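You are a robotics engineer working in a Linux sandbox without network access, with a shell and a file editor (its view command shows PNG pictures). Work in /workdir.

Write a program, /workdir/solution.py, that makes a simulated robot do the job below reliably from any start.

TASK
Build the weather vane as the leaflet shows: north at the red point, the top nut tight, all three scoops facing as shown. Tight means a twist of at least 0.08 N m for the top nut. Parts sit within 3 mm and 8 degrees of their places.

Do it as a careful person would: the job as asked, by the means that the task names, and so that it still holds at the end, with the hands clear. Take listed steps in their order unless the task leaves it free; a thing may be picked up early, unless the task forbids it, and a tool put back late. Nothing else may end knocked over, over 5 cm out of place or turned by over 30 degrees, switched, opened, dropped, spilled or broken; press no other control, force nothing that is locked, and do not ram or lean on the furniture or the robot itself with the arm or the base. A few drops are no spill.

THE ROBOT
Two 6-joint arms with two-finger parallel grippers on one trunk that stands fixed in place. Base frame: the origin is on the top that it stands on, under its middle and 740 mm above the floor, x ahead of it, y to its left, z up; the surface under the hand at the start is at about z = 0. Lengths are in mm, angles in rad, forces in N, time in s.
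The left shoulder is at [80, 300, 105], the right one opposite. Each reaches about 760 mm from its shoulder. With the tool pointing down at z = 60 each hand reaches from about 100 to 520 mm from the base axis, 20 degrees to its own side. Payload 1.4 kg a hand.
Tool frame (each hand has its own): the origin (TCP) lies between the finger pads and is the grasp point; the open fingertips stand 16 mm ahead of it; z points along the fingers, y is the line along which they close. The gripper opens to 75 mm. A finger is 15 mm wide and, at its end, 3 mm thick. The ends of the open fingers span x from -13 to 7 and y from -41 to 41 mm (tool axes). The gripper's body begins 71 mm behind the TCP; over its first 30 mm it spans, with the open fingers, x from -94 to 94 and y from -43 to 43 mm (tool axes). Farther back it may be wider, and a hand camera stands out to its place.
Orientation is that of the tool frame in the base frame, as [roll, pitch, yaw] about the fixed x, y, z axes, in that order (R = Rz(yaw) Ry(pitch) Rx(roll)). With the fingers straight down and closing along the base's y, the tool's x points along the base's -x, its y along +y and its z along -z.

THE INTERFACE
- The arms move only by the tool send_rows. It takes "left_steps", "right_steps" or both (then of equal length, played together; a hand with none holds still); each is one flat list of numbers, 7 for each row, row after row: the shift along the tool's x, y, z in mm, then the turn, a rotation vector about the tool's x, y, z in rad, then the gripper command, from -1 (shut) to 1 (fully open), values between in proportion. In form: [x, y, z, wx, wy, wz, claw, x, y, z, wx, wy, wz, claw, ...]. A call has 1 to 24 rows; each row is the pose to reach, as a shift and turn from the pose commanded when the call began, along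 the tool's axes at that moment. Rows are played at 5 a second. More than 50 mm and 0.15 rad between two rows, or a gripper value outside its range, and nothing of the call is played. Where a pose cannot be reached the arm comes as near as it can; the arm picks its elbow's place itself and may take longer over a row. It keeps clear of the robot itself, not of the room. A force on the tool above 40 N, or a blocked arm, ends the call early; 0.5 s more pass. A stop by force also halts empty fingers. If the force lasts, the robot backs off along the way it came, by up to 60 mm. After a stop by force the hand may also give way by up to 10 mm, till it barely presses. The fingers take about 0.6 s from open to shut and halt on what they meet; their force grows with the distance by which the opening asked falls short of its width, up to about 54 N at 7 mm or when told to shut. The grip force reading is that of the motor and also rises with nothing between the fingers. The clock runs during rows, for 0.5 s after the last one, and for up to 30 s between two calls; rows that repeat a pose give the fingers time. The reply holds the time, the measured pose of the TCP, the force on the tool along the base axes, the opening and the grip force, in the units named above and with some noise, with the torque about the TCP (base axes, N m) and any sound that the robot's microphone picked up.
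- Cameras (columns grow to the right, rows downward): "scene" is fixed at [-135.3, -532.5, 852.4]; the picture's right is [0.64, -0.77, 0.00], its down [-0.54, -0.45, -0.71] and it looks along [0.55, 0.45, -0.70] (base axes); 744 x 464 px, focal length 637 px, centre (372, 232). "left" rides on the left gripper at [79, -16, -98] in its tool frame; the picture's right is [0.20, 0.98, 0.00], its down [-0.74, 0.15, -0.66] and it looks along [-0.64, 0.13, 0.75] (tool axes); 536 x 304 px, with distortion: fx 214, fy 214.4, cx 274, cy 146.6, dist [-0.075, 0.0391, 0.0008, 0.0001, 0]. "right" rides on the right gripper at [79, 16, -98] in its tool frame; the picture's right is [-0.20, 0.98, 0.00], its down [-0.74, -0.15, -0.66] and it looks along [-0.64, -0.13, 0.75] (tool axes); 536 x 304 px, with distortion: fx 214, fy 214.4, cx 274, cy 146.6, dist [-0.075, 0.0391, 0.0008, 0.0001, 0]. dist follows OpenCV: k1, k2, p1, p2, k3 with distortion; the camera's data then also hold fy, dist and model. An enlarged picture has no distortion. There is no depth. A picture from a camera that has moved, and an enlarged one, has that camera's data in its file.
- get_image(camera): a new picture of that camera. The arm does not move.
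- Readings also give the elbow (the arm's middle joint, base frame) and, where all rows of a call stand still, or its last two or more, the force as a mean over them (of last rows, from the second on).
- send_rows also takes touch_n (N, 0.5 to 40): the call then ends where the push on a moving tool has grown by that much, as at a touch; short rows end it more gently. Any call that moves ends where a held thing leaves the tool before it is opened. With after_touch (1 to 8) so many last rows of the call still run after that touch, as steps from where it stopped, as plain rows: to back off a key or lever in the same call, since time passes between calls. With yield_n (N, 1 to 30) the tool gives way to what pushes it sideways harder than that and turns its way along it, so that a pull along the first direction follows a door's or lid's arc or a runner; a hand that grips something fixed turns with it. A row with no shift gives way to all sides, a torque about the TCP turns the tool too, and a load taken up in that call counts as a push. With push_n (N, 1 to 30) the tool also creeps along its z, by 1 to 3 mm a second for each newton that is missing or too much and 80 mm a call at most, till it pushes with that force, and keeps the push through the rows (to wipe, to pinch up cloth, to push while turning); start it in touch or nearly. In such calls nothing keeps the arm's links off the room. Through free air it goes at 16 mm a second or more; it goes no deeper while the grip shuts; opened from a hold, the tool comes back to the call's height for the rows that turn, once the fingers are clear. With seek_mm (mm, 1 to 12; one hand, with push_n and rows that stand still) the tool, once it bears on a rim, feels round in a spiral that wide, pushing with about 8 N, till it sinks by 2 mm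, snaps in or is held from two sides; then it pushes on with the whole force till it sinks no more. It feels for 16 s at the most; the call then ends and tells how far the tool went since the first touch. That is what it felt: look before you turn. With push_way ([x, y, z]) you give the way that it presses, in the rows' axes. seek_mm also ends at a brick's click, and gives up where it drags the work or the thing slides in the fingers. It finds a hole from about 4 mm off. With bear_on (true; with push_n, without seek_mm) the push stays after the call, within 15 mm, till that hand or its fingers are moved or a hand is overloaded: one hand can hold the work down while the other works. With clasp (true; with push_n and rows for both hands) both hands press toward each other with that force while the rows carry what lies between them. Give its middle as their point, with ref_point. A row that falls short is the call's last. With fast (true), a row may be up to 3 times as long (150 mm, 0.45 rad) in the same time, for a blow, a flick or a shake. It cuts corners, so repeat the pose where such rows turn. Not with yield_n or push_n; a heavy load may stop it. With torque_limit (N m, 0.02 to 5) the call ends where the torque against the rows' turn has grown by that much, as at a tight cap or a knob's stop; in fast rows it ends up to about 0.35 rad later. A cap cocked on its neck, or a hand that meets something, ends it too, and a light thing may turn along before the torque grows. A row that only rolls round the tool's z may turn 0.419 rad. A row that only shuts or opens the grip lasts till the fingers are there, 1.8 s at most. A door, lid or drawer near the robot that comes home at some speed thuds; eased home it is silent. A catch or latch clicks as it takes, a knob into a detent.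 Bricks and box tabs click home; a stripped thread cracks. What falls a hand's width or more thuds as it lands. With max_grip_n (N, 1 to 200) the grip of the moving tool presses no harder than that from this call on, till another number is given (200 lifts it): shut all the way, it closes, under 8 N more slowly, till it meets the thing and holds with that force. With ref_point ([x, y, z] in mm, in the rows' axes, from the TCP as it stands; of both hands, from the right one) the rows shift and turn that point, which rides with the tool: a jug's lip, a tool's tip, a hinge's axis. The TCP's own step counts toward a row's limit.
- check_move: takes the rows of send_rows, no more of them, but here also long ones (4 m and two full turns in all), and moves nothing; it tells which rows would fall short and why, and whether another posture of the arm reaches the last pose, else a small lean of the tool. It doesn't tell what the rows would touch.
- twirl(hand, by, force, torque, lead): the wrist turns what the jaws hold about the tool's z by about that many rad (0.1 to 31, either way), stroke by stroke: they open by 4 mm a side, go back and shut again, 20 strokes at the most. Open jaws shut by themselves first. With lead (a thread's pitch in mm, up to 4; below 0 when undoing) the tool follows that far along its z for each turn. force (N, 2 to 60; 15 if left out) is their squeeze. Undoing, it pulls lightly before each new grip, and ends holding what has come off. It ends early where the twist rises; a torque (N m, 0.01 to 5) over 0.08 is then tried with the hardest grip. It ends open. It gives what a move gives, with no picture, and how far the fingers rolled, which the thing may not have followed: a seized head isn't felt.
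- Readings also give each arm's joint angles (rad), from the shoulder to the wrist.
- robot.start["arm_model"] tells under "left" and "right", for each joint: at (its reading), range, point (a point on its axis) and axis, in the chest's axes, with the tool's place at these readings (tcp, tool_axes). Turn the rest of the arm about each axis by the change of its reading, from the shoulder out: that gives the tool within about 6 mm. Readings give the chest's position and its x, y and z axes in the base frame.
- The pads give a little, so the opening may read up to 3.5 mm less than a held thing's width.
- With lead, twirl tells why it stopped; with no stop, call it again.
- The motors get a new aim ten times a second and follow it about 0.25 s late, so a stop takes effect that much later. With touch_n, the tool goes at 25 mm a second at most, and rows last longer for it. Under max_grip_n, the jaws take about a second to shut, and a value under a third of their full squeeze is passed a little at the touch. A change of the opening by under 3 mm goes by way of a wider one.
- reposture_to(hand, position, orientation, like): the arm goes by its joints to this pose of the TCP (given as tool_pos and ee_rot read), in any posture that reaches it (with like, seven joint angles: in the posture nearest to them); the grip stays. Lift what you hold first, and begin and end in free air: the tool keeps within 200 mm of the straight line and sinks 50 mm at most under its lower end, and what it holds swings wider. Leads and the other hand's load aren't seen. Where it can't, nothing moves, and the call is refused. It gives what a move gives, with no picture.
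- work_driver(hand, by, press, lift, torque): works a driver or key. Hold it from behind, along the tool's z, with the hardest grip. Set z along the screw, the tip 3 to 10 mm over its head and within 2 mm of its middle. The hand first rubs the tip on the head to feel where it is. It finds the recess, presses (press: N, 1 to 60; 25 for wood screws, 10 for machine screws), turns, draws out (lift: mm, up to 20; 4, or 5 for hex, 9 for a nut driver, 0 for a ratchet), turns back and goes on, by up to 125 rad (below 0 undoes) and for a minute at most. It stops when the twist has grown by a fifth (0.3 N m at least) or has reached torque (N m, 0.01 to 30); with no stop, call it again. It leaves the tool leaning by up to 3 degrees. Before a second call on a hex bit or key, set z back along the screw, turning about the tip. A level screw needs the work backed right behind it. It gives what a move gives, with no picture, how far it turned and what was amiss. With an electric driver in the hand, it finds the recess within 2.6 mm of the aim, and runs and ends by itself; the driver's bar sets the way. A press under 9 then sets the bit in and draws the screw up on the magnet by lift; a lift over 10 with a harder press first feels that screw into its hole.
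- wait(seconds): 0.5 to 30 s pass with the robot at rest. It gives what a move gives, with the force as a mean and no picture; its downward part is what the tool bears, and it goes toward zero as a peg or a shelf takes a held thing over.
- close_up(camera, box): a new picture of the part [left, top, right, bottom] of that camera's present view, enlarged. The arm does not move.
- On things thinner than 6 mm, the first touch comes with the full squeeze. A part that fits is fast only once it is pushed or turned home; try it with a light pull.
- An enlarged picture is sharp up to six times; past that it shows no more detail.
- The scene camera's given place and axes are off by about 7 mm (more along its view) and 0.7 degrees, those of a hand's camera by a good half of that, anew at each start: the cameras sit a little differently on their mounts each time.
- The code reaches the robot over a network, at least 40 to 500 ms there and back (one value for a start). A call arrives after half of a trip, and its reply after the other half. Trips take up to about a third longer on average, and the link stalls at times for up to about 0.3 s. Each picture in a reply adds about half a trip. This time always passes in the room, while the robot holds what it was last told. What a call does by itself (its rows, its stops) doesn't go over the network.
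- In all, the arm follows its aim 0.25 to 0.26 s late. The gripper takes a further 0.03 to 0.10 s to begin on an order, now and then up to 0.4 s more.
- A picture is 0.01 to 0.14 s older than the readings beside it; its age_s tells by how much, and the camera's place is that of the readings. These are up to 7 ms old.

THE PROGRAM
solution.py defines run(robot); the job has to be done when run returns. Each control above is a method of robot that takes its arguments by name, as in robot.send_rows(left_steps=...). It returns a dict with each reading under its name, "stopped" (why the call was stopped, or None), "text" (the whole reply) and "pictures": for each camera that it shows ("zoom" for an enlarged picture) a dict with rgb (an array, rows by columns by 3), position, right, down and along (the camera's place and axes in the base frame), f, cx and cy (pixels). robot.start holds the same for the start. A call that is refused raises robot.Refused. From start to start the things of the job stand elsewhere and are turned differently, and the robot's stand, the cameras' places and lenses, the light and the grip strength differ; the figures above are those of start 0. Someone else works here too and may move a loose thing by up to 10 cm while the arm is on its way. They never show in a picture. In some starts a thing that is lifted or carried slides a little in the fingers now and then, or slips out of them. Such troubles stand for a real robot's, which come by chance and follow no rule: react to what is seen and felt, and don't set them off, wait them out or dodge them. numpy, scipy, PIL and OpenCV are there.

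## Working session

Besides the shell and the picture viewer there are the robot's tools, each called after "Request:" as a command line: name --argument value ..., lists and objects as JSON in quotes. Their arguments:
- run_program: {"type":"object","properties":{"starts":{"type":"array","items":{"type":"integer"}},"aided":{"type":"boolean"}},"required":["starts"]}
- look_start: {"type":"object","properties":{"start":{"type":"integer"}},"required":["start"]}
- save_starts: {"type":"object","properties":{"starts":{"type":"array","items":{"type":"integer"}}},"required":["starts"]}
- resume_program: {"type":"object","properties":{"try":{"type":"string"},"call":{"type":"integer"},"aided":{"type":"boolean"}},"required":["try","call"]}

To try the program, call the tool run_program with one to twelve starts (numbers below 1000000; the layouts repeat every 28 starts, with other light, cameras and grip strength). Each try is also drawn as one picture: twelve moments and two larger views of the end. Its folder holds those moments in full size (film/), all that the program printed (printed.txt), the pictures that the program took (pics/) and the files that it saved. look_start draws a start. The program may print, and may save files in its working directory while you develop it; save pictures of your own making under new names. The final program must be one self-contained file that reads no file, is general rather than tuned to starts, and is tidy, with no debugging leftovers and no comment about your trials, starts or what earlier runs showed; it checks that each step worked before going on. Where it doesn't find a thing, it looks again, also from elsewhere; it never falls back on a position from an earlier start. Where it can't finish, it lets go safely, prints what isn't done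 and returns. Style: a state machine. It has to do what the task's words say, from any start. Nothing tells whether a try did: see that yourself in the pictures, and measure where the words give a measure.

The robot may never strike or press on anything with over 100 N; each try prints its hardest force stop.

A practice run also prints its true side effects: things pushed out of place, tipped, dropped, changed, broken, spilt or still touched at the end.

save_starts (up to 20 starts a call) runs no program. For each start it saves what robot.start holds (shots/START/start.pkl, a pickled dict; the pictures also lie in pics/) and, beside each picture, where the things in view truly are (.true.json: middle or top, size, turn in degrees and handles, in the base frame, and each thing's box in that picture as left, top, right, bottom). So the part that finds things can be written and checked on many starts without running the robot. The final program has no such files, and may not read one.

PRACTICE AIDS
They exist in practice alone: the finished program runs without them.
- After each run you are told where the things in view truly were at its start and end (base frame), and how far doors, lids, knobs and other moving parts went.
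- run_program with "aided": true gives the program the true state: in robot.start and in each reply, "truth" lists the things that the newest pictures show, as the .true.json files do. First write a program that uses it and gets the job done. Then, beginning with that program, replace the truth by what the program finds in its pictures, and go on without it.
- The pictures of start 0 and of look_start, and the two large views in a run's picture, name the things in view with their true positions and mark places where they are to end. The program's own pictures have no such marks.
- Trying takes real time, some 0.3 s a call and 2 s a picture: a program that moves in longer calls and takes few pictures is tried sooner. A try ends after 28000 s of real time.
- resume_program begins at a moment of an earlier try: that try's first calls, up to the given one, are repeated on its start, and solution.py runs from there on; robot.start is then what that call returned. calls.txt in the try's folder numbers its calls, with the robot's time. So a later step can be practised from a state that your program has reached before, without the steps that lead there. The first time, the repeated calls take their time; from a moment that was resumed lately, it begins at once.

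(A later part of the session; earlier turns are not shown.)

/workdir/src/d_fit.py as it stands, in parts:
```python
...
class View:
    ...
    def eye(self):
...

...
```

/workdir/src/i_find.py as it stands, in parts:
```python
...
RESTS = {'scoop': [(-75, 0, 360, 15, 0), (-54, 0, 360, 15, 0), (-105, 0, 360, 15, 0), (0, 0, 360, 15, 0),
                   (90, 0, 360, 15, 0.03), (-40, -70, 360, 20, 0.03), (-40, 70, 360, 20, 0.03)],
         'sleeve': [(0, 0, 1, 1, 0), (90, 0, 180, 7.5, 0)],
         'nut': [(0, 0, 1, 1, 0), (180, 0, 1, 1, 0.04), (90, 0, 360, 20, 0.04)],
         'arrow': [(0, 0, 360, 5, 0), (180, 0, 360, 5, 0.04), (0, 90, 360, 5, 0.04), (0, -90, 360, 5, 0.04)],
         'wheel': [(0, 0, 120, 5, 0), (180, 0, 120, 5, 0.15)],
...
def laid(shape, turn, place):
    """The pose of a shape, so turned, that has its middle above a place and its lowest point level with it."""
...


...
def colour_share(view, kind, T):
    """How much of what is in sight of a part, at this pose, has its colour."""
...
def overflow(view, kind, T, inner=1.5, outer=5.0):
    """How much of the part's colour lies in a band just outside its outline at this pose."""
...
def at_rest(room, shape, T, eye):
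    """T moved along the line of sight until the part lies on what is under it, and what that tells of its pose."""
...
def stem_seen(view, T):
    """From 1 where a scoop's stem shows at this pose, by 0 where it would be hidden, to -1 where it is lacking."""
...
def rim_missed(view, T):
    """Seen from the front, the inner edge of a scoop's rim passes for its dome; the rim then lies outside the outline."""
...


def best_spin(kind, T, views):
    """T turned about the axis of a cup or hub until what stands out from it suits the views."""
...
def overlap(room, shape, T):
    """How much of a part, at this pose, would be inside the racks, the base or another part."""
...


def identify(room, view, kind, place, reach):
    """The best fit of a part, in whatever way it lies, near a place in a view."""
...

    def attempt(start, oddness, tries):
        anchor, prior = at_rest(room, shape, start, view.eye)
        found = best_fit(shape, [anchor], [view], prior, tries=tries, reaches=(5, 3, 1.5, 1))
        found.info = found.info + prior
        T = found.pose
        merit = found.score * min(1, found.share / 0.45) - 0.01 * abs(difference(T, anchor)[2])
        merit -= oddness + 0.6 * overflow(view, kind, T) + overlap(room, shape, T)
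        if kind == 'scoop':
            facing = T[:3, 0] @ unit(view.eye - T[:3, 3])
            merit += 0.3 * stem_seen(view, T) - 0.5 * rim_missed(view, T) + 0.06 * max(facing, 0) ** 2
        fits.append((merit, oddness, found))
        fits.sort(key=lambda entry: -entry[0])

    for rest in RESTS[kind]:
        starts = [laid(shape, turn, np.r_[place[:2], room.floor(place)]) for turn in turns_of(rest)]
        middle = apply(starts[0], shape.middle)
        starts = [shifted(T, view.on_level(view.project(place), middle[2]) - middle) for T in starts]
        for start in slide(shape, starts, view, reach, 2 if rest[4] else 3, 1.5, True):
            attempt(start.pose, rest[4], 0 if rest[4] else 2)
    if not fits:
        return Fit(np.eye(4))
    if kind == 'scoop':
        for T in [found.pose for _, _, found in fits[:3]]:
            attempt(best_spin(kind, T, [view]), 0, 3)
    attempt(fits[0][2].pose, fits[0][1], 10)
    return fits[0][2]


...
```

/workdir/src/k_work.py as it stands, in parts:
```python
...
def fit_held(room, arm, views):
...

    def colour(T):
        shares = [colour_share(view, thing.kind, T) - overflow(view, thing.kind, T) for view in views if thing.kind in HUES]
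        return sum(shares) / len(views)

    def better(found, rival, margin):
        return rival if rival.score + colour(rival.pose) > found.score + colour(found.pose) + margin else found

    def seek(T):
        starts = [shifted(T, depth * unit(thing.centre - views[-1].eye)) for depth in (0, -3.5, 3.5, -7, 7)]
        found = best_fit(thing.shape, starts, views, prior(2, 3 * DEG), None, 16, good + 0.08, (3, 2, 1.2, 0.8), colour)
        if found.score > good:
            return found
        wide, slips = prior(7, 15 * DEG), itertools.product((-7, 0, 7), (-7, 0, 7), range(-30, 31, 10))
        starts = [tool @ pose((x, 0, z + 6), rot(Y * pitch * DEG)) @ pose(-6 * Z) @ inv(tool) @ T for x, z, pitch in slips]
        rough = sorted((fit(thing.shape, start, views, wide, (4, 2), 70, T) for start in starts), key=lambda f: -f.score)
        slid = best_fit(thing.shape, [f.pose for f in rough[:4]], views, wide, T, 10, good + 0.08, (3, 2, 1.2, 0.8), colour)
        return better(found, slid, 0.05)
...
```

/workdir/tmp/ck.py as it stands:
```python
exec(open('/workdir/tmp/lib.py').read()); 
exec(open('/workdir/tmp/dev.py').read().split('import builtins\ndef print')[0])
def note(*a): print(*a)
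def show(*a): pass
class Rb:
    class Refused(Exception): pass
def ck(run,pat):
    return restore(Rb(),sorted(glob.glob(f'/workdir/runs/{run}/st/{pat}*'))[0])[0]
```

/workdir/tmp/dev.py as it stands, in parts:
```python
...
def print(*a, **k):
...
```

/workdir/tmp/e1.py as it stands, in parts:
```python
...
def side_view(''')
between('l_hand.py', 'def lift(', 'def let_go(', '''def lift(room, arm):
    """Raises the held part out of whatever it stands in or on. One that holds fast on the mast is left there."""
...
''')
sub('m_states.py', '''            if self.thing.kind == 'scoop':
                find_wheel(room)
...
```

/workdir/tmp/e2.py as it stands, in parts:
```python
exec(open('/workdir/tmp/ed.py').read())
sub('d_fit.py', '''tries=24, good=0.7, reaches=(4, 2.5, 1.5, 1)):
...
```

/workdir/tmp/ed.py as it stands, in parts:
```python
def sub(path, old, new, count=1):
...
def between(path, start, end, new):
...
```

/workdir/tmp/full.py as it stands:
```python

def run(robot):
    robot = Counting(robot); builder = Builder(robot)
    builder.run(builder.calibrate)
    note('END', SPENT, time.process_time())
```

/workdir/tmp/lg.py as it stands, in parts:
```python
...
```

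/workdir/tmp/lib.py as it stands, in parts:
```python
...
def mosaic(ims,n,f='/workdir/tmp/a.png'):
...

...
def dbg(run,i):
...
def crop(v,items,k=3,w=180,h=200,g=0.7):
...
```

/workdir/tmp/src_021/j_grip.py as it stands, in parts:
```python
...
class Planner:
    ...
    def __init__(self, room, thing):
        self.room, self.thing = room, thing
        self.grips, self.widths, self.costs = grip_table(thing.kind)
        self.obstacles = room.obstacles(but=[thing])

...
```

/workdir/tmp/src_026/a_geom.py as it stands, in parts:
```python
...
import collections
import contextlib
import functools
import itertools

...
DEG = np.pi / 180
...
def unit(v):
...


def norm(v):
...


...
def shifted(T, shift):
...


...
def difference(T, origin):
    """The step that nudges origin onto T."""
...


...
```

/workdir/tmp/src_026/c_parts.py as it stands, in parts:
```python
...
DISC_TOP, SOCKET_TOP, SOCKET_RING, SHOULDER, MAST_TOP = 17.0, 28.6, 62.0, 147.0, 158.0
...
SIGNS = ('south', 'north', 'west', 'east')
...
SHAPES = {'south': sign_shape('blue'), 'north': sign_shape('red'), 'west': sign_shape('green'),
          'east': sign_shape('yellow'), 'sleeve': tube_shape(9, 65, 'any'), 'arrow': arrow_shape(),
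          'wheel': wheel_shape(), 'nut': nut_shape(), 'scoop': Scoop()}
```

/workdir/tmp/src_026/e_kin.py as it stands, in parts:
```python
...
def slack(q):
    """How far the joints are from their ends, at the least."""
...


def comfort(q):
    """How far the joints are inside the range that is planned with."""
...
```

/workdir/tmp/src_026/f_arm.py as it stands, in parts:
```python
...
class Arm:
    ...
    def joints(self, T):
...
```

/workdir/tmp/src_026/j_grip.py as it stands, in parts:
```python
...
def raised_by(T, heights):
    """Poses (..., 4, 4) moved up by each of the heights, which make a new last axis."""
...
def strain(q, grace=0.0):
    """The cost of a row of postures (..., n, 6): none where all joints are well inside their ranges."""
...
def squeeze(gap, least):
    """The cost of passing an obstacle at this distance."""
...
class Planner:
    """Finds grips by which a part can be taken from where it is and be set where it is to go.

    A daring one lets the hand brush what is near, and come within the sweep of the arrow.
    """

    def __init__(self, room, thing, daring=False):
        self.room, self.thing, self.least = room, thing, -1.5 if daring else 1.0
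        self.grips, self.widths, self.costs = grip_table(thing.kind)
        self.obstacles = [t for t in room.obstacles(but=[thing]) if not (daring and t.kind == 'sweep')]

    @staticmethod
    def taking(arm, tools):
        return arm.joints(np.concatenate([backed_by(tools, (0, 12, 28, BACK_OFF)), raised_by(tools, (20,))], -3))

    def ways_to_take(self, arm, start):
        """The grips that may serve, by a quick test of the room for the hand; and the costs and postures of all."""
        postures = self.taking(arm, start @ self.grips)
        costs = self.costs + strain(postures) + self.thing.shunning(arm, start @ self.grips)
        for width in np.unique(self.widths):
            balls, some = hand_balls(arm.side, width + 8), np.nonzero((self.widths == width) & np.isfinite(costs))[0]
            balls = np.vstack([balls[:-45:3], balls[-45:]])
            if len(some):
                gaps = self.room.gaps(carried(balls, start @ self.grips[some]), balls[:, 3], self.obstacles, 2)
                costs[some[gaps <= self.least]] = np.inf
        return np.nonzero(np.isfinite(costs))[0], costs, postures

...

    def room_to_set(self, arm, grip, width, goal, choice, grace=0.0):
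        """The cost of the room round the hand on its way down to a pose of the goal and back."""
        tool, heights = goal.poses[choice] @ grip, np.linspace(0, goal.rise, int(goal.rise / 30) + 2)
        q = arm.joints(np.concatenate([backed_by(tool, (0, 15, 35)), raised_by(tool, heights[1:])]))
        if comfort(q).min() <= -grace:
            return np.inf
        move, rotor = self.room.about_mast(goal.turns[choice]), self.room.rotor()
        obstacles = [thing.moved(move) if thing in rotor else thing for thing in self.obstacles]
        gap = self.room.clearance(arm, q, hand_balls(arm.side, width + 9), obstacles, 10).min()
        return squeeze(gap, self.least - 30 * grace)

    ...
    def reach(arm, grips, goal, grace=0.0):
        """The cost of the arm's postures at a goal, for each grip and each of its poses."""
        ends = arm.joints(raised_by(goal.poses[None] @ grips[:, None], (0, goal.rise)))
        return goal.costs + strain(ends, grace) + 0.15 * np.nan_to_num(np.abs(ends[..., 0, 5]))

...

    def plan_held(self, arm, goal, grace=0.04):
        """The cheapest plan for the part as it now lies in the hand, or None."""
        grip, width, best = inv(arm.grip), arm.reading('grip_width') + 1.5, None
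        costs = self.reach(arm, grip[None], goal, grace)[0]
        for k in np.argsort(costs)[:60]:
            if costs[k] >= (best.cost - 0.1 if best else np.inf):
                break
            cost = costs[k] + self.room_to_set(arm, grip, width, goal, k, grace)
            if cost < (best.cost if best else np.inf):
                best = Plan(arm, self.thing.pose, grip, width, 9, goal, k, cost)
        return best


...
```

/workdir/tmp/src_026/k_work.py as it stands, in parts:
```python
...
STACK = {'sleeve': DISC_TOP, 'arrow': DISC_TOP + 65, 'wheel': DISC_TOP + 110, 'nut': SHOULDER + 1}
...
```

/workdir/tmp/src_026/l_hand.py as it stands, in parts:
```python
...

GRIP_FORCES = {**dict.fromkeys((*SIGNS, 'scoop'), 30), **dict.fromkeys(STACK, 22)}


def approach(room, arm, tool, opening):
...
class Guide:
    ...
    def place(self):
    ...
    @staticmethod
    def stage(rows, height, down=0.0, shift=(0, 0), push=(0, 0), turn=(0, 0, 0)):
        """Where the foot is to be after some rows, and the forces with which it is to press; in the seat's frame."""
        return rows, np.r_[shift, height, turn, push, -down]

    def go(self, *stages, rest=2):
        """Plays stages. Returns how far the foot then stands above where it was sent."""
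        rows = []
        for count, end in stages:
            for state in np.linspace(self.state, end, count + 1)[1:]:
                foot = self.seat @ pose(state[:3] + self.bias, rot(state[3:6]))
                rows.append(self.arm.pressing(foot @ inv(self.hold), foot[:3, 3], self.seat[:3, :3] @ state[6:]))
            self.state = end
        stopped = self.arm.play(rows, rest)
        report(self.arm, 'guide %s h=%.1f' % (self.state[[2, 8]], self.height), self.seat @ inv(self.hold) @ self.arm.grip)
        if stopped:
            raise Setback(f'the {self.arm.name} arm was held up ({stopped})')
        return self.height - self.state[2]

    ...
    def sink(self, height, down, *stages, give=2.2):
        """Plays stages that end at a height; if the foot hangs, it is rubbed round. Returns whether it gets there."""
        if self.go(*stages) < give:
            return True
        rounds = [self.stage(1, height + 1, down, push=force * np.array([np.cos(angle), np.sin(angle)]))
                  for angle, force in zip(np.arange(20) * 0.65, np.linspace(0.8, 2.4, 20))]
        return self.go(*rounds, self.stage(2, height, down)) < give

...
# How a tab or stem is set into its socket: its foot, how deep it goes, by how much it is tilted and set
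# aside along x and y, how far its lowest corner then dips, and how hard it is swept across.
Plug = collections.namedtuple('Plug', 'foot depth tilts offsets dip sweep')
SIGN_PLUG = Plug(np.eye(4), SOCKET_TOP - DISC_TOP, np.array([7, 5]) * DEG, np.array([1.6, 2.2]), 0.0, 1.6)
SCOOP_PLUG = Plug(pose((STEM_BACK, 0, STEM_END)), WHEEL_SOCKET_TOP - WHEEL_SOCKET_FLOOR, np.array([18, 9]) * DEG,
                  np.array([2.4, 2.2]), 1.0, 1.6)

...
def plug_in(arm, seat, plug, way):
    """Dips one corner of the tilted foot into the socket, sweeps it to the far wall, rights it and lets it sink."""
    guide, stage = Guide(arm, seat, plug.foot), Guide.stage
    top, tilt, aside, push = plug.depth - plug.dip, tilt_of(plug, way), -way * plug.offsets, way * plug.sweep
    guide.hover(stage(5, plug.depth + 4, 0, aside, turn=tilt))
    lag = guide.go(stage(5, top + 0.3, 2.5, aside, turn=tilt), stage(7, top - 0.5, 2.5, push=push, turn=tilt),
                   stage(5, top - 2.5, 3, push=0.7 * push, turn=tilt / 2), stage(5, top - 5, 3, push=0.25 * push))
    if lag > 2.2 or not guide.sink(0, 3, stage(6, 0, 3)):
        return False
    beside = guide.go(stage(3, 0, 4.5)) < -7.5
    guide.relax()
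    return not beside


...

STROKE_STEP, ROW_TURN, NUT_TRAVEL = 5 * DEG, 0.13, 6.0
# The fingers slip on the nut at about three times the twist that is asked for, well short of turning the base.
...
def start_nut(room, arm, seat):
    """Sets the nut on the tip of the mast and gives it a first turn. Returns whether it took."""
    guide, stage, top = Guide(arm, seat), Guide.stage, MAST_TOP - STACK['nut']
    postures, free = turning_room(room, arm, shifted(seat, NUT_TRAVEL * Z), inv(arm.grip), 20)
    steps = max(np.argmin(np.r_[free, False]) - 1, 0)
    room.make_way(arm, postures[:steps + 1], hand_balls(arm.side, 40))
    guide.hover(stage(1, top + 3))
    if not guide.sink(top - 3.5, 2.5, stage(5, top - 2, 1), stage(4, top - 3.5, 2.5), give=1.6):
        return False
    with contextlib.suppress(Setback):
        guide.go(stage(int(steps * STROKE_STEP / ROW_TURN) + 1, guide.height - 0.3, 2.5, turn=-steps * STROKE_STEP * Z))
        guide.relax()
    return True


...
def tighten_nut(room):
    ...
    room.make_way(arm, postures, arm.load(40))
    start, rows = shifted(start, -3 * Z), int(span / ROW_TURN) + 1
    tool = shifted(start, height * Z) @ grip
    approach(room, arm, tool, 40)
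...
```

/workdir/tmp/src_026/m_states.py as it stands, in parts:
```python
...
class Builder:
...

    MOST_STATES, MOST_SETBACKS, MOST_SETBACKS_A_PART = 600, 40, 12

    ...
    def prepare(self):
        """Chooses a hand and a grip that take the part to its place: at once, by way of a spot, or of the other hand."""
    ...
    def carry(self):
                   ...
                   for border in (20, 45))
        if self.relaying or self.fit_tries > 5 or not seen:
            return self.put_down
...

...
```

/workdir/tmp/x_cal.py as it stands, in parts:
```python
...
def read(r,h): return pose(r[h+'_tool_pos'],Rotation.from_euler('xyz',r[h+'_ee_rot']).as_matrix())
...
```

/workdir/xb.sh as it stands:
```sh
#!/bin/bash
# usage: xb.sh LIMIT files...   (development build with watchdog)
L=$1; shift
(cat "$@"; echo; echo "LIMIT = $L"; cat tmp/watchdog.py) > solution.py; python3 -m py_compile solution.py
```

View /workdir/tmp/a.png

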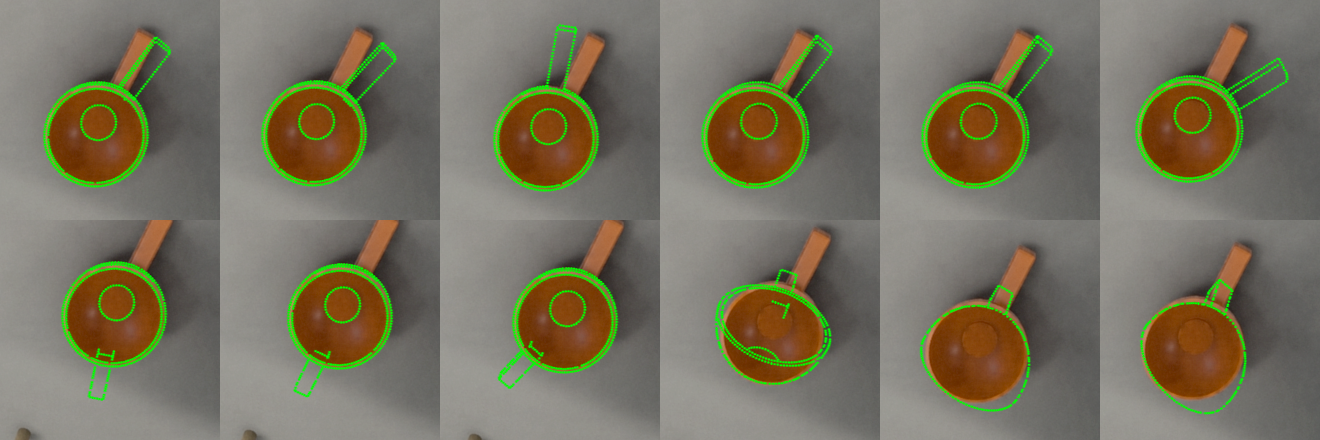

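```bash
cd /workdir && cat > tmp/e3.py <<'E'
exec(open('/workdir/tmp/ed.py').read())
sub('i_find.py','''        for T in [found.pose for _, _, found in fits[:3]]:
            attempt(best_spin(kind, T, [view]), 0, 3)
''','''        cups = sorted(fits, key=lambda entry: 0.3 * stem_seen(view, entry[2].pose) - entry[0])
        for _, _, found in fits[:2] + cups[:3]:
            attempt(best_spin(kind, found.pose, [view]), 0, 3)
''')
# daring grace
sub('j_grip.py','''    A daring one lets the hand brush what is near, and come within the sweep of the arrow.
''','''    A daring one lets the hand brush what is near and come within the sweep of the arrow, and the joints near their ends.
''')
sub('j_grip.py','''        self.room, self.thing, self.least = room, thing, -1.5 if daring else 1.0
''','''        self.room, self.thing = room, thing
        self.least, self.grace = (-1.5, 0.035) if daring else (1.0, 0.0)
''')
sub('j_grip.py','costs = self.costs + strain(postures) + ','costs = self.costs + strain(postures, self.grace) + ')
sub('j_grip.py','''    def room_to_set(self, arm, grip, width, goal, choice, grace=0.0):''','''    def room_to_set(self, arm, grip, width, goal, choice):''')
sub('j_grip.py','comfort(q).min() <= -grace','comfort(q).min() <= -self.grace')
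sub('j_grip.py','squeeze(gap, self.least - 30 * grace)','squeeze(gap, self.least)')
sub('j_grip.py','''    @staticmethod
    def reach(arm, grips, goal, grace=0.0):''','''    def reach(self, arm, grips, goal):''')
sub('j_grip.py','strain(ends, grace)','strain(ends, self.grace)')
sub('j_grip.py','''    def plan_held(self, arm, goal, grace=0.04):
        """The cheapest plan for the part as it now lies in the hand, or None."""
''','''    def plan_held(self, arm, goal):
        """The cheapest plan for the part as it now lies in the hand, or None; it may come a little closer than planned."""
        lenient = copy.copy(self)
        lenient.least, lenient.grace = self.least - 1.2, 0.05
''')
sub('j_grip.py','self.reach(arm, grip[None], goal, grace)','lenient.reach(arm, grip[None], goal)')
sub('j_grip.py','self.room_to_set(arm, grip, width, goal, k, grace)','lenient.room_to_set(arm, grip, width, goal, k)')
sub('a_geom.py','import contextlib\n','import contextlib\nimport copy\n')
E
python3 tmp/e3.py; grep -n "def comfort" -B12 -A12 src/e_kin.py
cat > tmp/t1.py <<'E'
exec(open('/workdir/tmp/ck.py').read())
b=ck('026_start163','0198_prepare'); t=time.time(); print(b.thing.kind); s=b.prepare(); print(s.__name__, time.time()-t)
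p=b.plan; print(comfort(Planner.taking(p.arm,p.start@p.grip)), slack(Planner.taking(p.arm,p.start@p.grip)), comfort(p.arm.joints(raised_by(p.seat@p.grip,(0,p.rise)))), p.width)
E
python3 tmp/t1.py
export OMP_NUM_THREADS=1 OPENBLAS_NUM_THREADS=1; (timeout 560 python3 tmp/t_id.py 025 > tmp/o1.txt 2>&1 &  timeout 560 python3 tmp/t_id.py 026 > tmp/o2.txt 2>&1; wait); cat tmp/o1.txt tmp/o2.txt
```

```text
55-    cosine = (UPPER_ARM ** 2 + span ** 2 - FOREARM @ FOREARM) / (2 * UPPER_ARM * span)
56-    shoulder = np.arctan2(out, up) - np.arccos(np.where(np.abs(cosine) < 1, cosine, np.nan))
57-    fore = np.arctan2(FOREARM[2], FOREARM[0]) - np.arctan2(up - UPPER_ARM * np.cos(shoulder),
58-                                                           out - UPPER_ARM * np.sin(shoulder))
59-    return np.stack([heading, shoulder, fore - shoulder + np.pi / 2, pitch - fore + np.pi / 2, yaw, roll], -1)
60-
61-
62-def slack(q):
63-    """How far the joints are from their ends, at the least."""
64-    return np.nan_to_num(np.minimum(q - LOWEST, HIGHEST - q).min(-1), nan=-1)
65-
66-
67:def comfort(q):
68-    """How far the joints are inside the range that is planned with."""
69-    return np.nan_to_num(np.minimum(q - REACH_LOW, REACH_HIGH - q).min(-1), nan=-1)
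70-
71-
72-def leaning(position, heading, lean):
73-    """A tool pose whose fingers point down, leant forward along heading, and close across it."""
74-    return pose(position, rot(Z * heading) @ rot(-Y * lean) @ DOWN)
75-
76-
77-def sag(side, q):
78-    """How far the weight of the links bends each joint beyond its reading."""
79-    shoulder, elbow, wrist, cuff, tool = chain(side, q)
east
plan east left cost 12.7 lean 30 turn 0.0 plan
take 5.873825311660767
[ 0.17  0.12  0.06 -0.03  0.1 ] [0.23 0.18 0.12 0.03 0.16] [-0.03 -0.03] 5
121 22 0.47>0.42 cos -0.82>0.93 169
123 22 0.56>0.49 cos -0.90>0.96 176
124 3 0.36>0.37 cos -0.80>0.78 176
40
159 21 0.38>0.48 cos -0.66>0.69 164
164 170 0.48>0.35 cos -0.87>-0.58 83
51
```

```bash
cd /workdir && sed -i 's/self.least - 1.2, 0.05/self.least - 1.2, 0.045/' src/j_grip.py && cat > tmp/t1.py <<'E'
exec(open('/workdir/tmp/ck.py').read())
run='026_start164'; v,items,before=dbg(run,170); room=ck(run,'0510_locate').room; place=before[:3,3]; sh=SHAPES['scoop']
for t in room.things:
    if t.kind=='scoop' and t.pose is not None and norm(t.centre-place)<30: t.pose=None
ims=[]; _bf=best_fit
def best_fit(*a,**k):
    f=_bf(*a,**k); T=f.pose; print('%.2f'%f.score,'share %.2f stem %.2f rim %.2f ov %.2f col %.2f'%(f.share,stem_seen(v,T),rim_missed(v,T),overflow(v,'scoop',T),colour_share(v,'scoop',T)),difference(T,a[1][0])[2].round(1),overlap(room,sh,T),k['tries']); ims.append(crop(v,[(sh,T)],1,220,220)); return f
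identify(room,v,'scoop',place,26)
mosaic(ims[-12:],6)
E
python3 tmp/t1.py | tail -14
```

```text
0.33 share 1.00 stem 0.39 rim 0.27 ov 0.06 col 1.00 -1.7 0.0 2
0.34 share 1.00 stem 0.50 rim 0.27 ov 0.05 col 0.98 -1.2 0.0 2
0.46 share 1.00 stem 0.72 rim 0.68 ov 0.14 col 0.99 1.8 0.0 0
0.45 share 1.00 stem -0.90 rim 0.65 ov 0.14 col 0.97 2.8 0.0 0
0.40 share 1.00 stem -0.88 rim 0.05 ov 0.04 col 0.97 0.6 0.0 0
0.41 share 1.00 stem -0.72 rim 0.05 ov 0.04 col 0.98 -0.0 0.0 0
0.36 share 1.00 stem -0.83 rim 0.06 ov 0.04 col 0.97 -0.5 0.0 0
0.38 share 1.00 stem -0.77 rim 0.07 ov 0.04 col 0.98 -0.6 0.0 0
0.35 share 1.00 stem 0.56 rim 0.29 ov 0.05 col 0.98 -1.0 0.0 3
0.46 share 1.00 stem -0.65 rim 0.13 ov 0.10 col 0.98 0.8 0.0 3
0.46 share 1.00 stem -0.65 rim 0.13 ov 0.10 col 0.98 0.8 0.0 3
0.46 share 1.00 stem -0.65 rim 0.13 ov 0.10 col 0.98 0.8 0.0 3
0.46 share 1.00 stem -0.64 rim 0.13 ov 0.10 col 0.98 0.8 0.0 3
0.36 share 1.00 stem 0.50 rim 0.28 ov 0.06 col 0.98 -0.8 0.0 10
```

View /workdir/tmp/a.png

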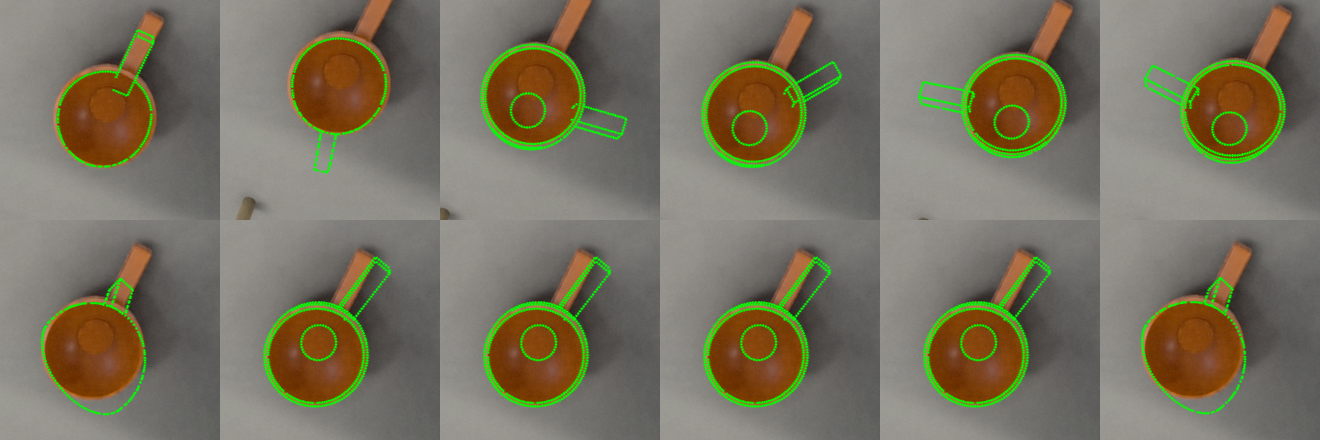

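```bash
cd /workdir && cat > tmp/e3.py <<'E'
exec(open('/workdir/tmp/ed.py').read())
between('i_find.py','''    def attempt(start, oddness, tries):''','''    for rest in RESTS[kind]:
        starts = [laid(shape, turn, np.r_[place''','''    def colour(T):
        merit = -0.6 * overflow(view, kind, T)
        if kind == 'scoop':
            facing = T[:3, 0] @ unit(view.eye - T[:3, 3])
            merit += 0.3 * stem_seen(view, T) - 0.5 * rim_missed(view, T) + 0.06 * max(facing, 0) ** 2
        return merit

    def attempt(start, oddness, tries, reaches=(5, 3, 1.5, 1)):
        anchor, prior = at_rest(room, shape, start, view.eye)
        found = best_fit(shape, [anchor], [view], prior, None, tries, 0.7, reaches, colour)
        found.info = found.info + prior
        merit = found.score * min(1, found.share / 0.45) + colour(found.pose) - oddness - overlap(room, shape, found.pose)
        fits.append((merit - 0.01 * abs(difference(found.pose, anchor)[2]), oddness, found))
        fits.sort(key=lambda entry: -entry[0])

''')
sub('i_find.py',"attempt(best_spin(kind, found.pose, [view]), 0, 3)","attempt(best_spin(kind, found.pose, [view]), 0, 3, (2, 1.5, 1))")
E
python3 tmp/e3.py; sed -n '/^def identify/,/^def follow_lead/p' src/i_find.py
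export OMP_NUM_THREADS=1 OPENBLAS_NUM_THREADS=1; (timeout 560 python3 tmp/t_id.py 025 > tmp/o1.txt 2>&1 &  timeout 560 python3 tmp/t_id.py 026 > tmp/o2.txt 2>&1; wait); cat tmp/o1.txt tmp/o2.txt; python3 -c "
import cv2,numpy as np
a,b=[cv2.imread('tmp/id_%s.png'%n) for n in ('025','026')]
cv2.imwrite('tmp/a.png',np.vstack([a,b]))"
```

```text
def identify(room, view, kind, place, reach):
    """The best fit of a part, in whatever way it lies, near a place in a view."""
    shape, fits = SHAPES[kind], []

    def colour(T):
        merit = -0.6 * overflow(view, kind, T)
        if kind == 'scoop':
            facing = T[:3, 0] @ unit(view.eye - T[:3, 3])
            merit += 0.3 * stem_seen(view, T) - 0.5 * rim_missed(view, T) + 0.06 * max(facing, 0) ** 2
        return merit

    def attempt(start, oddness, tries, reaches=(5, 3, 1.5, 1)):
        anchor, prior = at_rest(room, shape, start, view.eye)
        found = best_fit(shape, [anchor], [view], prior, None, tries, 0.7, reaches, colour)
        found.info = found.info + prior
        merit = found.score * min(1, found.share / 0.45) + colour(found.pose) - oddness - overlap(room, shape, found.pose)
        fits.append((merit - 0.01 * abs(difference(found.pose, anchor)[2]), oddness, found))
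        fits.sort(key=lambda entry: -entry[0])

    for rest in RESTS[kind]:
        starts = [laid(shape, turn, np.r_[place[:2], room.floor(place)]) for turn in turns_of(rest)]
        middle = apply(starts[0], shape.middle)
        starts = [shifted(T, view.on_level(view.project(place), middle[2]) - middle) for T in starts]
        for start in slide(shape, starts, view, reach, 2 if rest[4] else 3, 1.5, True):
            attempt(start.pose, rest[4], 0 if rest[4] else 2)
    if not fits:
        return Fit(np.eye(4))
    if kind == 'scoop':
        cups = sorted(fits, key=lambda entry: 0.3 * stem_seen(view, entry[2].pose) - entry[0])
        for _, _, found in fits[:2] + cups[:3]:
            attempt(best_spin(kind, found.pose, [view]), 0, 3, (2, 1.5, 1))
    attempt(fits[0][2].pose, fits[0][1], 10)
    return fits[0][2]


def follow_lead(room, arm, thing, place, reach):
121 22 0.47>0.42 cos -0.82>0.93 169
123 22 0.56>0.49 cos -0.90>0.96 176
40
159 21 0.38>0.48 cos -0.66>0.69 164
164 170 0.48>0.45 cos -0.87>0.93 179
51
```

View /workdir/tmp/a.png

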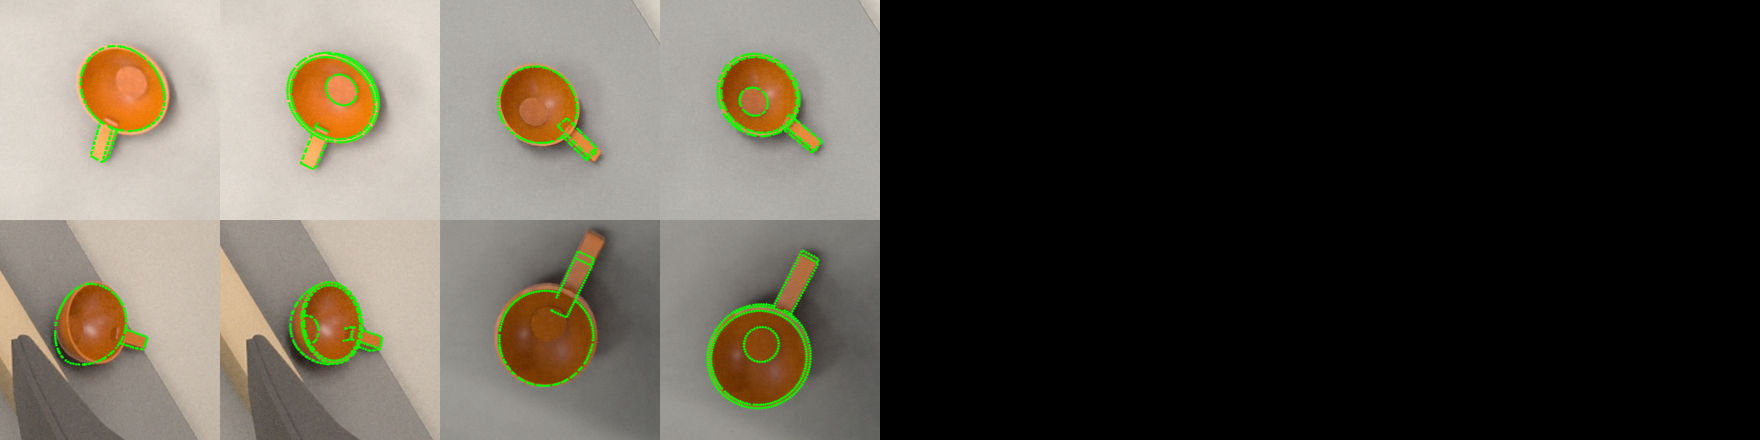

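```bash
cd /workdir && cat > tmp/e3.py <<'E'
exec(open('/workdir/tmp/ed.py').read())
sub('l_hand.py','''        for count, end in stages:
''','''        for count, end in stages:
            count = max(count, int(norm((end - self.state)[3:6]) / ROW_TURN) + 1)
''')
sub('l_hand.py','''**dict.fromkeys(STACK, 22)}
''','''**dict.fromkeys(STACK, 22)}
ROW_TURN = 0.13
''')
sub('l_hand.py','STROKE_STEP, ROW_TURN, NUT_TRAVEL = 5 * DEG, 0.13, 6.0','STROKE_STEP, NUT_TRAVEL = 5 * DEG, 6.0')
sub('l_hand.py','guide.go(stage(int(steps * STROKE_STEP / ROW_TURN) + 1, guide.height','guide.go(stage(1, guide.height')
sub('l_hand.py','    start, rows = shifted(start, -3 * Z), int(span / ROW_TURN) + 1\n','    start = shifted(start, -3 * Z)\n')
sub('l_hand.py','stage(rows, ','stage(1, ',4)
sub('l_hand.py','''"""Where the foot is to be after some rows, and''','''"""Where the foot is to be after so many rows at least, and''')
sub('l_hand.py','''# aside along x and y, how far its lowest corner then dips, and how hard it is swept across.
Plug = collections.namedtuple('Plug', 'foot depth tilts offsets dip sweep')
SIGN_PLUG = Plug(np.eye(4), SOCKET_TOP - DISC_TOP, np.array([7, 5]) * DEG, np.array([1.6, 2.2]), 0.0, 1.6)''','''# aside along x and y, how far its lowest corner then dips, how hard it is swept across, and how far off it may end.
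Plug = collections.namedtuple('Plug', 'foot depth tilts offsets dip sweep stray')
SIGN_PLUG = Plug(np.eye(4), SOCKET_TOP - DISC_TOP, np.array([10, 6]) * DEG, np.array([1.7, 3.0]), 0.0, 2.2, 6.5)''')
sub('l_hand.py','np.array([2.4, 2.2]), 1.0, 1.6)','np.array([2.4, 2.2]), 1.0, 1.6, np.inf)')
sub('l_hand.py','''    if lag > 2.2 or not guide.sink''','''    if lag > 2.2 or norm(guide.place[:2]) > plug.stray or not guide.sink''')
sub('m_states.py','self.fit_tries > 5 or','self.fit_tries > (8 if thing.kind in SIGNS else 5) or')
sub('m_states.py','600, 40, 12','600, 44, 15')
E
python3 tmp/e3.py; python3 tmp/t_sg.py 026 | tail -30 | cut -c1-220; grep -n "missed" runs/026_start16[17]/printed.txt
```

```text
runs/026_start161/printed.txt:2:[447] Setback: the fingers have missed the scoop.
runs/026_start167/printed.txt:4:[479] Setback: the fingers have missed the scoop.Traceback (most recent call last):
  File "/workdir/tmp/t_sg.py", line 1, in <module>
    exec(open('/workdir/tmp/lib.py').read())
    ~~~~^^^^^^^^^^^^^^^^^^^^^^^^^^^^^^^^^^^^
  File "<string>", line 2, in <module>
  File "/workdir/src/l_hand.py", line 105
    def stage(1, height, down=0.0, shift=(0, 0), push=(0, 0), turn=(0, 0, 0)):
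              ^
SyntaxError: invalid syntax
```

```bash
cd /workdir && sed -i 's/def stage(1, height/def stage(rows, height/' src/l_hand.py && grep -n "stage(rows\|stage(1, height" src/l_hand.py; cat tmp/ed.py; python3 tmp/lg.py 026_start161 430 452 | cut -c1-450; python3 tmp/lg.py 026_start167 462 484 | cut -c1-450
```

```text
105:    def stage(rows, height, down=0.0, shift=(0, 0), push=(0, 0), turn=(0, 0, 0)):
138:        rounds = [self.stage(1, height + 1, down, push=force * np.array([np.cos(angle), np.sin(angle)]))
277:        guide.go(stage(1, height, turn=-span * Z))
279:        guide.go(stage(1, height), rest=0)
285:        guide.go(stage(1, height, 1, turn=-span * Z))
288:        guide.go(stage(1, height, turn=-(span - 2 * DEG) * Z), rest=0)
294:        guide.go(stage(1, height), rest=0)
def sub(path, old, new, count=1):
    s = open('/workdir/src/' + path).read()
    assert s.count(old) >= 1, (path, old[:60])
    assert count != 1 or s.count(old) == 1, ('ambiguous', path, old[:60])
    open('/workdir/src/' + path, 'w').write(s.replace(old, new))
def between(path, start, end, new):
    s = open('/workdir/src/' + path).read()
    i = s.index(start); k = s.index(end, i) if end else len(s)
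    open('/workdir/src/' + path, 'w').write(s[:i] + new + s[k:])

= 0433_check_nut t=865 | truth 434 top nut [270, -1, 170] 164.0 0 | 148 wheel 0.73 [-0.1 -1.1 0.3 -0.0 -0.1 -0.6] | 149 anchor 0.73 [-0.1 -1.1 0.3 -0.0 -0.1 -0.0] | 150 check nut 0.60 [-0.1 -0.1 -0.0 -0.3 -0.9 0.6] 
= 0434_choose_nut t=865 | 151 wheel 0.77 [0.8 -1.2 0.6 0.0 -0.0 -0.3] 
= 0437_locate_scoop t=870 | 152 lead scoop 0.50 [-2.3 -7.3 12.6 51.0 -63.2 71.1] 
= 0439_prepare_scoop t=874 | plan scoop right cost 3.0 lean 61 turn 0.0 plan 
= 0439_take_scoop t=874 | 153 look scoop 0.65 [-0.3 0.7 0.7 0.4 0.6 1.2] | [447 t889] shut F [-1.0 -0.4 1.4] w 6.1 45.7 | >>> Setback: the fingers have missed the scoop. 
= 0447_recover_scoop t=889 
= 0449_choose_scoop t=892 | truth 452 scoop [366, -235, 19] 36.0 75 | 154 wheel 0.78 [-1.0 -0.8 -0.6 -0.0 -0.0 0.4] 
= 0452_locate_scoop t=895 | 155 lead scoop 0.60 [-16.0 1.3 12.0 79.2 -43.7 105.5] 

= 0464_check_nut t=914 | truth 465 top nut [320, 50, 170] -35.0 0 | 167 wheel 0.69 [1.9 -1.0 -0.2 -0.0 0.0 0.2] | 168 anchor 0.69 [1.9 -1.0 -0.2 -0.0 0.0 -0.0] | 169 check nut 0.68 [-0.2 0.2 -0.2 -1.5 0.5 -1.2] 
= 0465_choose_nut t=914 | 170 wheel 0.72 [-0.1 0.0 -0.3 -0.0 0.0 -0.0] 
= 0468_locate_scoop t=919 | 171 lead scoop 0.49 [5.2 -6.1 12.7 81.6 -37.8 103.2] 
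= 0470_prepare_scoop t=924 | plan scoop right cost 4.1 lean 103 turn 0.0 plan_relay 
= 0470_take_scoop t=924 | 172 look scoop 0.56 [-0.3 1.9 -0.6 0.0 -0.3 -0.6] | [479 t948] shut F [-1.2 -0.2 -0] w 4.3 30.2 | >>> Setback: the fingers have missed the scoop. 
= 0479_recover_scoop t=948 
= 0481_choose_scoop t=950 | truth 484 scoop [495, -236, 19] 19.0 75 | 173 wheel 0.73 [0.9 -1.1 -0.2 0.0 -0.0 -0.2] 
= 0484_locate_scoop t=954 | 174 lead scoop 0.49 [0.9 -22.2 12.3 69.4 -51.1 92.5] 
```

```bash
cd /workdir && grep -h "truth.*scoop" runs/026_start161/log.txt | head -8; grep -h "truth.*scoop" runs/026_start167/log.txt | head -8; cat > tmp/t1.py <<'E'
exec(open('/workdir/tmp/ck.py').read())
for run,st in (('026_start161','0439_take'),('026_start167','0470_take')):
    b=ck(run,st); p=b.plan; print(p.width,p.spare,p.grip[:3,3],(p.start@p.grip)[:3,3],(p.start@p.grip)[:3,1:3].T, p.start[:3,0])
E
python3 tmp/t1.py; python3 tmp/lg.py 026_start161 452 470 | cut -c1-350; python3 tmp/lg.py 026_start167 484 500 | cut -c1-350;  grep -c "missed" runs/02[56]*/printed.txt | grep -v ":0"
```

```text
     truth 2 wind scoop [407.0, -33.0, 19.0] -46.0 75
     truth 2 wind scoop [386.0, -241.0, 19.0] -7.0 75
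     truth 2 wind scoop [481.0, -266.0, 17.0] -96.0 54
     truth 452 wind scoop [366.0, -235.0, 19.0] 36.0 75
     truth 465 wind scoop [360.0, -237.0, 36.0] 37.0 76
     truth 468 wind scoop [229.0, 50.0, 198.0] 113.0 15
     truth 471 wind scoop [230.0, 49.0, 187.0] 113.0 12
     truth 481 wind scoop [230.0, 51.0, 194.0] 113.0 9
     truth 2 wind scoop [557.0, -127.0, 8.0] -139.0 75
     truth 2 wind scoop [497.0, -222.0, 19.0] 36.0 75
     truth 2 wind scoop [559.0, -285.0, 29.0] -174.0 0
     truth 484 wind scoop [495.0, -236.0, 19.0] 19.0 75
     truth 496 wind scoop [495.0, -234.0, 34.0] 22.0 76
     truth 504 wind scoop [260.0, -141.0, 19.0] 60.0 75
     truth 513 wind scoop [259.0, -141.0, 36.0] 60.0 76
     truth 517 wind scoop [281.0, 100.0, 200.0] 130.0 1
40.0 24 [9.61 1.49 5.57] [ 388.22 -253.11   41.83] [[ 0.92 -0.38  0.12]
 [ 0.21  0.21 -0.95]] [-0.02  0.27  0.96]
40.0 24 [ 7.77  2.02 -3.5 ] [ 499.82 -224.14   39.16] [[ 0.4   0.9  -0.17]
 [ 0.35 -0.32 -0.88]] [-0.12  0.23  0.97]

= 0452_locate_scoop t=895 | 155 lead scoop 0.60 [-16.0 1.3 12.0 79.2 -43.7 105.5] 
= 0454_prepare_scoop t=899 | plan scoop right cost 1.1 lean 60 turn 0.0 plan 
= 0454_take_scoop t=899 | 156 look scoop 0.69 [-1.0 -0.8 0.2 -0.2 0.6 0.4] | [463 t914] shut F [-0.2 -0.3 0.2] w 37.2 27.9 
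= 0464_carry_scoop t=916 | truth 465 scoop [360, -237, 36] 37.0 76 | 157 held scoop 0.54 [-1.9 1.9 0.4 -10.2 -7.9 8.9] 
= 0466_fit_scoop t=922 | truth 468 scoop [229, 50, 198] 113.0 15 | 158 wheel 0.41 [-0.4 -0.7 -0.2 0.1 0.0 0.6] | 159 wheel 0.41 [-0.4 -0.7 -0.2 0.1 0.0 0.6] | 160 anchor 0.60 [-1.9 -1.2 -2.8 0.1 0.1 -0.6] | 161 anchor 0.65 [0.2 -0.4 -0.5 0.1 0.0 -0.3] | 162 held scoop 0.41 [0.8 1.0 0.5 -1.8 3.2 0.1] | 163 held scoop 0.41 [0.8 1.0 0.5 -1.8 3.2 0.1] 

= 0484_locate_scoop t=954 | 174 lead scoop 0.49 [0.9 -22.2 12.3 69.4 -51.1 92.5] 
= 0486_prepare_scoop t=958 | plan scoop right cost 6.3 lean 97 turn 0.0 plan_relay 
= 0486_take_scoop t=958 | 175 look scoop 0.62 [-1.1 1.9 -0.2 0.4 -0.7 -0.4] | [494 t978] shut F [0.0 0.5 0.2] w 38.2 28.2 
= 0495_carry_scoop t=980 | truth 496 scoop [495, -234, 34] 22.0 76 | 176 held scoop 0.58 [0.9 -0.1 -0.1 -0.4 1.1 2.0] 
= 0496_put_down_scoop t=980 | [498 t987] guide [0 -1] h=1.8 F [0.5 -0.8 1.8] w 38.2 28.4 [1.5 -0.5 0.6 0.0 0.0 0.] | [499 t988] guide [1.7 -0.] h=2.1 F [-0.2 -0.7 0.] w 38.2 28.0 [1.8 -0.6 0.7 0.0 -0.0 0] 
runs/025_start112/printed.txt:1
runs/026_start161/printed.txt:1
runs/026_start167/printed.txt:1
```

```bash
cd /workdir && ./xb.sh 3000 src/*.py tmp/dev.py tmp/full.py && cd tmp/m_start0 && (timeout 280 python3 ../mk.py 3 9 2>&1 | tail -6 | cut -c1-250 & timeout 280 python3 ../dr.py 5 6 2>&1 | tail -8 | cut -c1-250; wait); cd /workdir; cat tmp/watchdog.py | head -30
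```

```text
Setback: the east does not go in.
Setback: the east does not go in.
Setback: the east does not go in.
BAD 4 east (90, 0) [-77. 240.   0.] cpu4  t83  east L 8.1 /90_handover; in socket [ 0.21 -8.93]; in socket [-8.45 -9.93]; base shift 0.25 [-14.35 -25.27   0.     0.     0.    -2.27]; in socket [ 0.21 -8.93]
OK  22 scoop (0, 0) [ 33. 124.   0.] cpu1  t35  in socket [-0.03  0.01]
OK  15 east (90, 0) [ -24. -157.    0.] cpu4  t56  east R 7.3 /90_handover; in socket [-0.05  0.05]
OK  8 scoop (-40, -70) [-95. 111.   0.] cpu1  t42  scoop L 3.1 /52; in socket [-0.03  0.01]
OK  18 wheel (0, 0) [ 51. 127.   0.] cpu1  t37  
3 t748  in socket [-7.64  8.4 ]; in socket [-0.05  0.07]; in socket [-0.06  0.05]; in socket [-8.61  7.36]; in socket [-0.07  0.05]; in socket [-0.05  0.06]; in socket [-0.03 -0.02]; in socket [-0.04 -0.02]; in socket [-0.02 -0.02]
Setback: the south does not go in.
Setback: the south does not go in.
Setback: the south does not go in.
Not done: south, north, west, east, sleeve, arrow, wheel, nut, scoop, scoop, scoop, tightening the nut.
9 t94  in socket [-6.04  5.  ]; in socket [-6.04  5.  ]; base shift 0.17 [ 49.26 -20.54   0.     0.     0.     0.48]; in socket [-6.04  5.  ]


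# ---- development only: wall-clock watchdog
def _guard(seconds):
    import os, sys, threading, time, ctypes, traceback
    ident = threading.get_ident()
    def watch():
        threading.Event().wait(seconds)
        print('WATCHDOG'); traceback.print_stack(sys._current_frames()[ident], file=sys.stdout); sys.stdout.flush()
        ctypes.pythonapi.PyThreadState_SetAsyncExc(ctypes.c_ulong(ident), ctypes.py_object(KeyboardInterrupt))
        threading.Event().wait(30)
        os._exit(3)
    threading.Thread(target=watch, daemon=True).start()
_inner_run = run
def run(robot):
    _guard(LIMIT)
    return _inner_run(robot)
```

```bash
cd /workdir && cat tmp/mk.py | cut -c1-260
```

```text
# kinematic dry run of the state machine: python3 mk.py STATE.pkl   (run inside a scratch folder)
import sys,glob,pickle,time; sys.path[:0]=['/workdir/tmp']
from mock import Mock
for _f in sorted(glob.glob('/workdir/src/*.py'))+['/workdir/tmp/dev.py']: exec(compile(open(_f).read(),_f,'exec'))
show=report=lambda *a,**k:None
LINES=[]
print=builtins.print
def note(*a): LINES.append(' '.join(map(str,a)))
CUR=['']; SPENT={}; LAST=[time.process_time()]
def checkpoint(b,state):
    SPENT[CUR[0]]=SPENT.get(CUR[0],0)+time.process_time()-LAST[0]; LAST[0]=time.process_time(); CUR[0]=state.__name__; B[0]=b; STROKES[0]=0
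B=[None]; STROKES=[0]
class M(Mock):
    def send_rows(s,**k):
        r=Mock.send_rows(s,**k)
        for h in ('left','right'):
            if h+'_steps' in k:
                r[h+'_wrist_torque']=[0,0,0]
                if k[h+'_steps'][-1]==-1:
                    arm=B[0].room.arms[h=='right']
                    r[h+'_grip_width']=25 if CUR[0]=='tighten' else 0 if CUR[0]=='turn' else B[0].plan.width-1.5
                    if CUR[0]=='tighten': STROKES[0]+=1; r[h+'_wrist_torque']=[0,0,0.2*(B[0].room.part('nut').pose[2,3]<159.1)]
        return r
survey=lambda *a,**k:None
def inspect(room,thing):
    centre, size = thing.centre, norm(thing.shape.half)
    for arm in sorted(room.arms, key=lambda a: norm(centre[:2] - [60, 300 * a.side])):
        eyes, _, elevation, distance = room.around(centre, (150 + size / 2, 300), (30 * DEG, 80 * DEG))
        if room.visit(arm, thinned(thing.corners, 12) + 3 * Z, eyes, distance / 200 + np.abs(elevation - 55 * DEG), margin=18, subject=[thing]): break
    return True
look_at=lambda room,arm,thing:thing.pose
def fit_held(room,arm,views):
    arm.held.pose=arm.tool@arm.grip; return True
read_wheel=lambda *a:True
anchor=lambda *a:True
sight_fitted=lambda room,arm,thing:Fit(thing.pose,.8)
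_pi=plug_in; plug_in=lambda *a:_pi(*a) or True
_sv=side_view
def side_view(*a):
    r=_sv(*a)
    if len(r)<2: note('NO SIDE VIEW')
    return r
def setup(path):
    m=M(0); st=pickle.load(open(path,'rb'))
    for h,a in zip(('left','right'),st['arms']):
        m.r[h+'_tool_pos']=list(a['aim'][:3,3]); m.r[h+'_ee_rot']=list(Rotation.from_matrix(a['aim'][:3,:3]).as_euler('xyz')); m.r[h+'_grip_width']=a['opening']
        m.M[h]=a['mount']
    m.start=m.r; b=Builder(m); b.room,_=load(m,path); b.calibrated=True
    return m,b

def layout(n):
    m,b=setup('/workdir/runs/018_start56/cal.pkl'); room=b.room; tr=all_truth(n); rnd=np.random.default_rng(n)
    room.things=[Thing(k,SHAPES[k]) for k in ORDER]
    c=[t for t in tr if 'base' in t['name']][0]['centre']; room.set_base(upright((c[0],c[1],11))); used=[]
    for th in room.things:
        c=[t for t in tr if th.kind in t['name'] and not any(t is u for u in used)]
        if not c:
            th.pose=laid(th.shape,rot(Y*-75*DEG) if th.kind=='scoop' else np.eye(3),np.array([300+50*len(used)%150,-330,11.])); used.append(None); note('GUESS',th.kind); continue
        t=c[0]; used.append(t); place=np.r_[t['centre'][:2],t['foot_top_z'][0]]
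        if th.kind=='scoop':
            th.pose=laid(th.shape,rot(Z*(t['yaw']+90)*DEG)@rot(-Y*t['tilt']*DEG),place)
            if t['tilt']>20: th.pose=laid(th.shape,th.pose[:3,:3],np.r_[place[:2],room.floor(place)])
        elif th.kind=='sleeve' and t['tilt']>45: th.pose=laid(th.shape,rot(Z*t['yaw']*DEG)@rot(Y*np.pi/2),np.r_[place[:2],t['centre'][2]-9])
        elif th.kind=='wheel': th.pose=upright(np.r_[place[:2],max(place[2],room.floor(place))],t['yaw']*DEG)
        else: th.pose=laid(th.shape,rot(Z*(t['yaw']*DEG+(np.pi/2 if th.kind in SIGNS else 0))),place)
    return m,b
def summary(tag,m):
    odd=[l for l in LINES if l and not l.startswith('stroke') and (not l.startswith('plan') or not l.endswith(' plan') or float(l.split()[4])>2.8)]
    print(tag,'t%.0f'%m.r['clock'],{k:round(v) for k,v in SPENT.items() if v>12} or '','; '.join(l.replace('plan ','').replace(' turn 0.0','').replace(' plan','').replace('cost ','').replace('lean ','/').replace('left','L').replace('right','R') for l in odd),f
if __name__=='__main__':
  for n in sys.argv[1:]:
    LINES.clear(); SPENT.clear(); m,b=layout(int(n)); b.MOST_SETBACKS_A_PART=2
    b.run(b.choose); summary(n,m)
```

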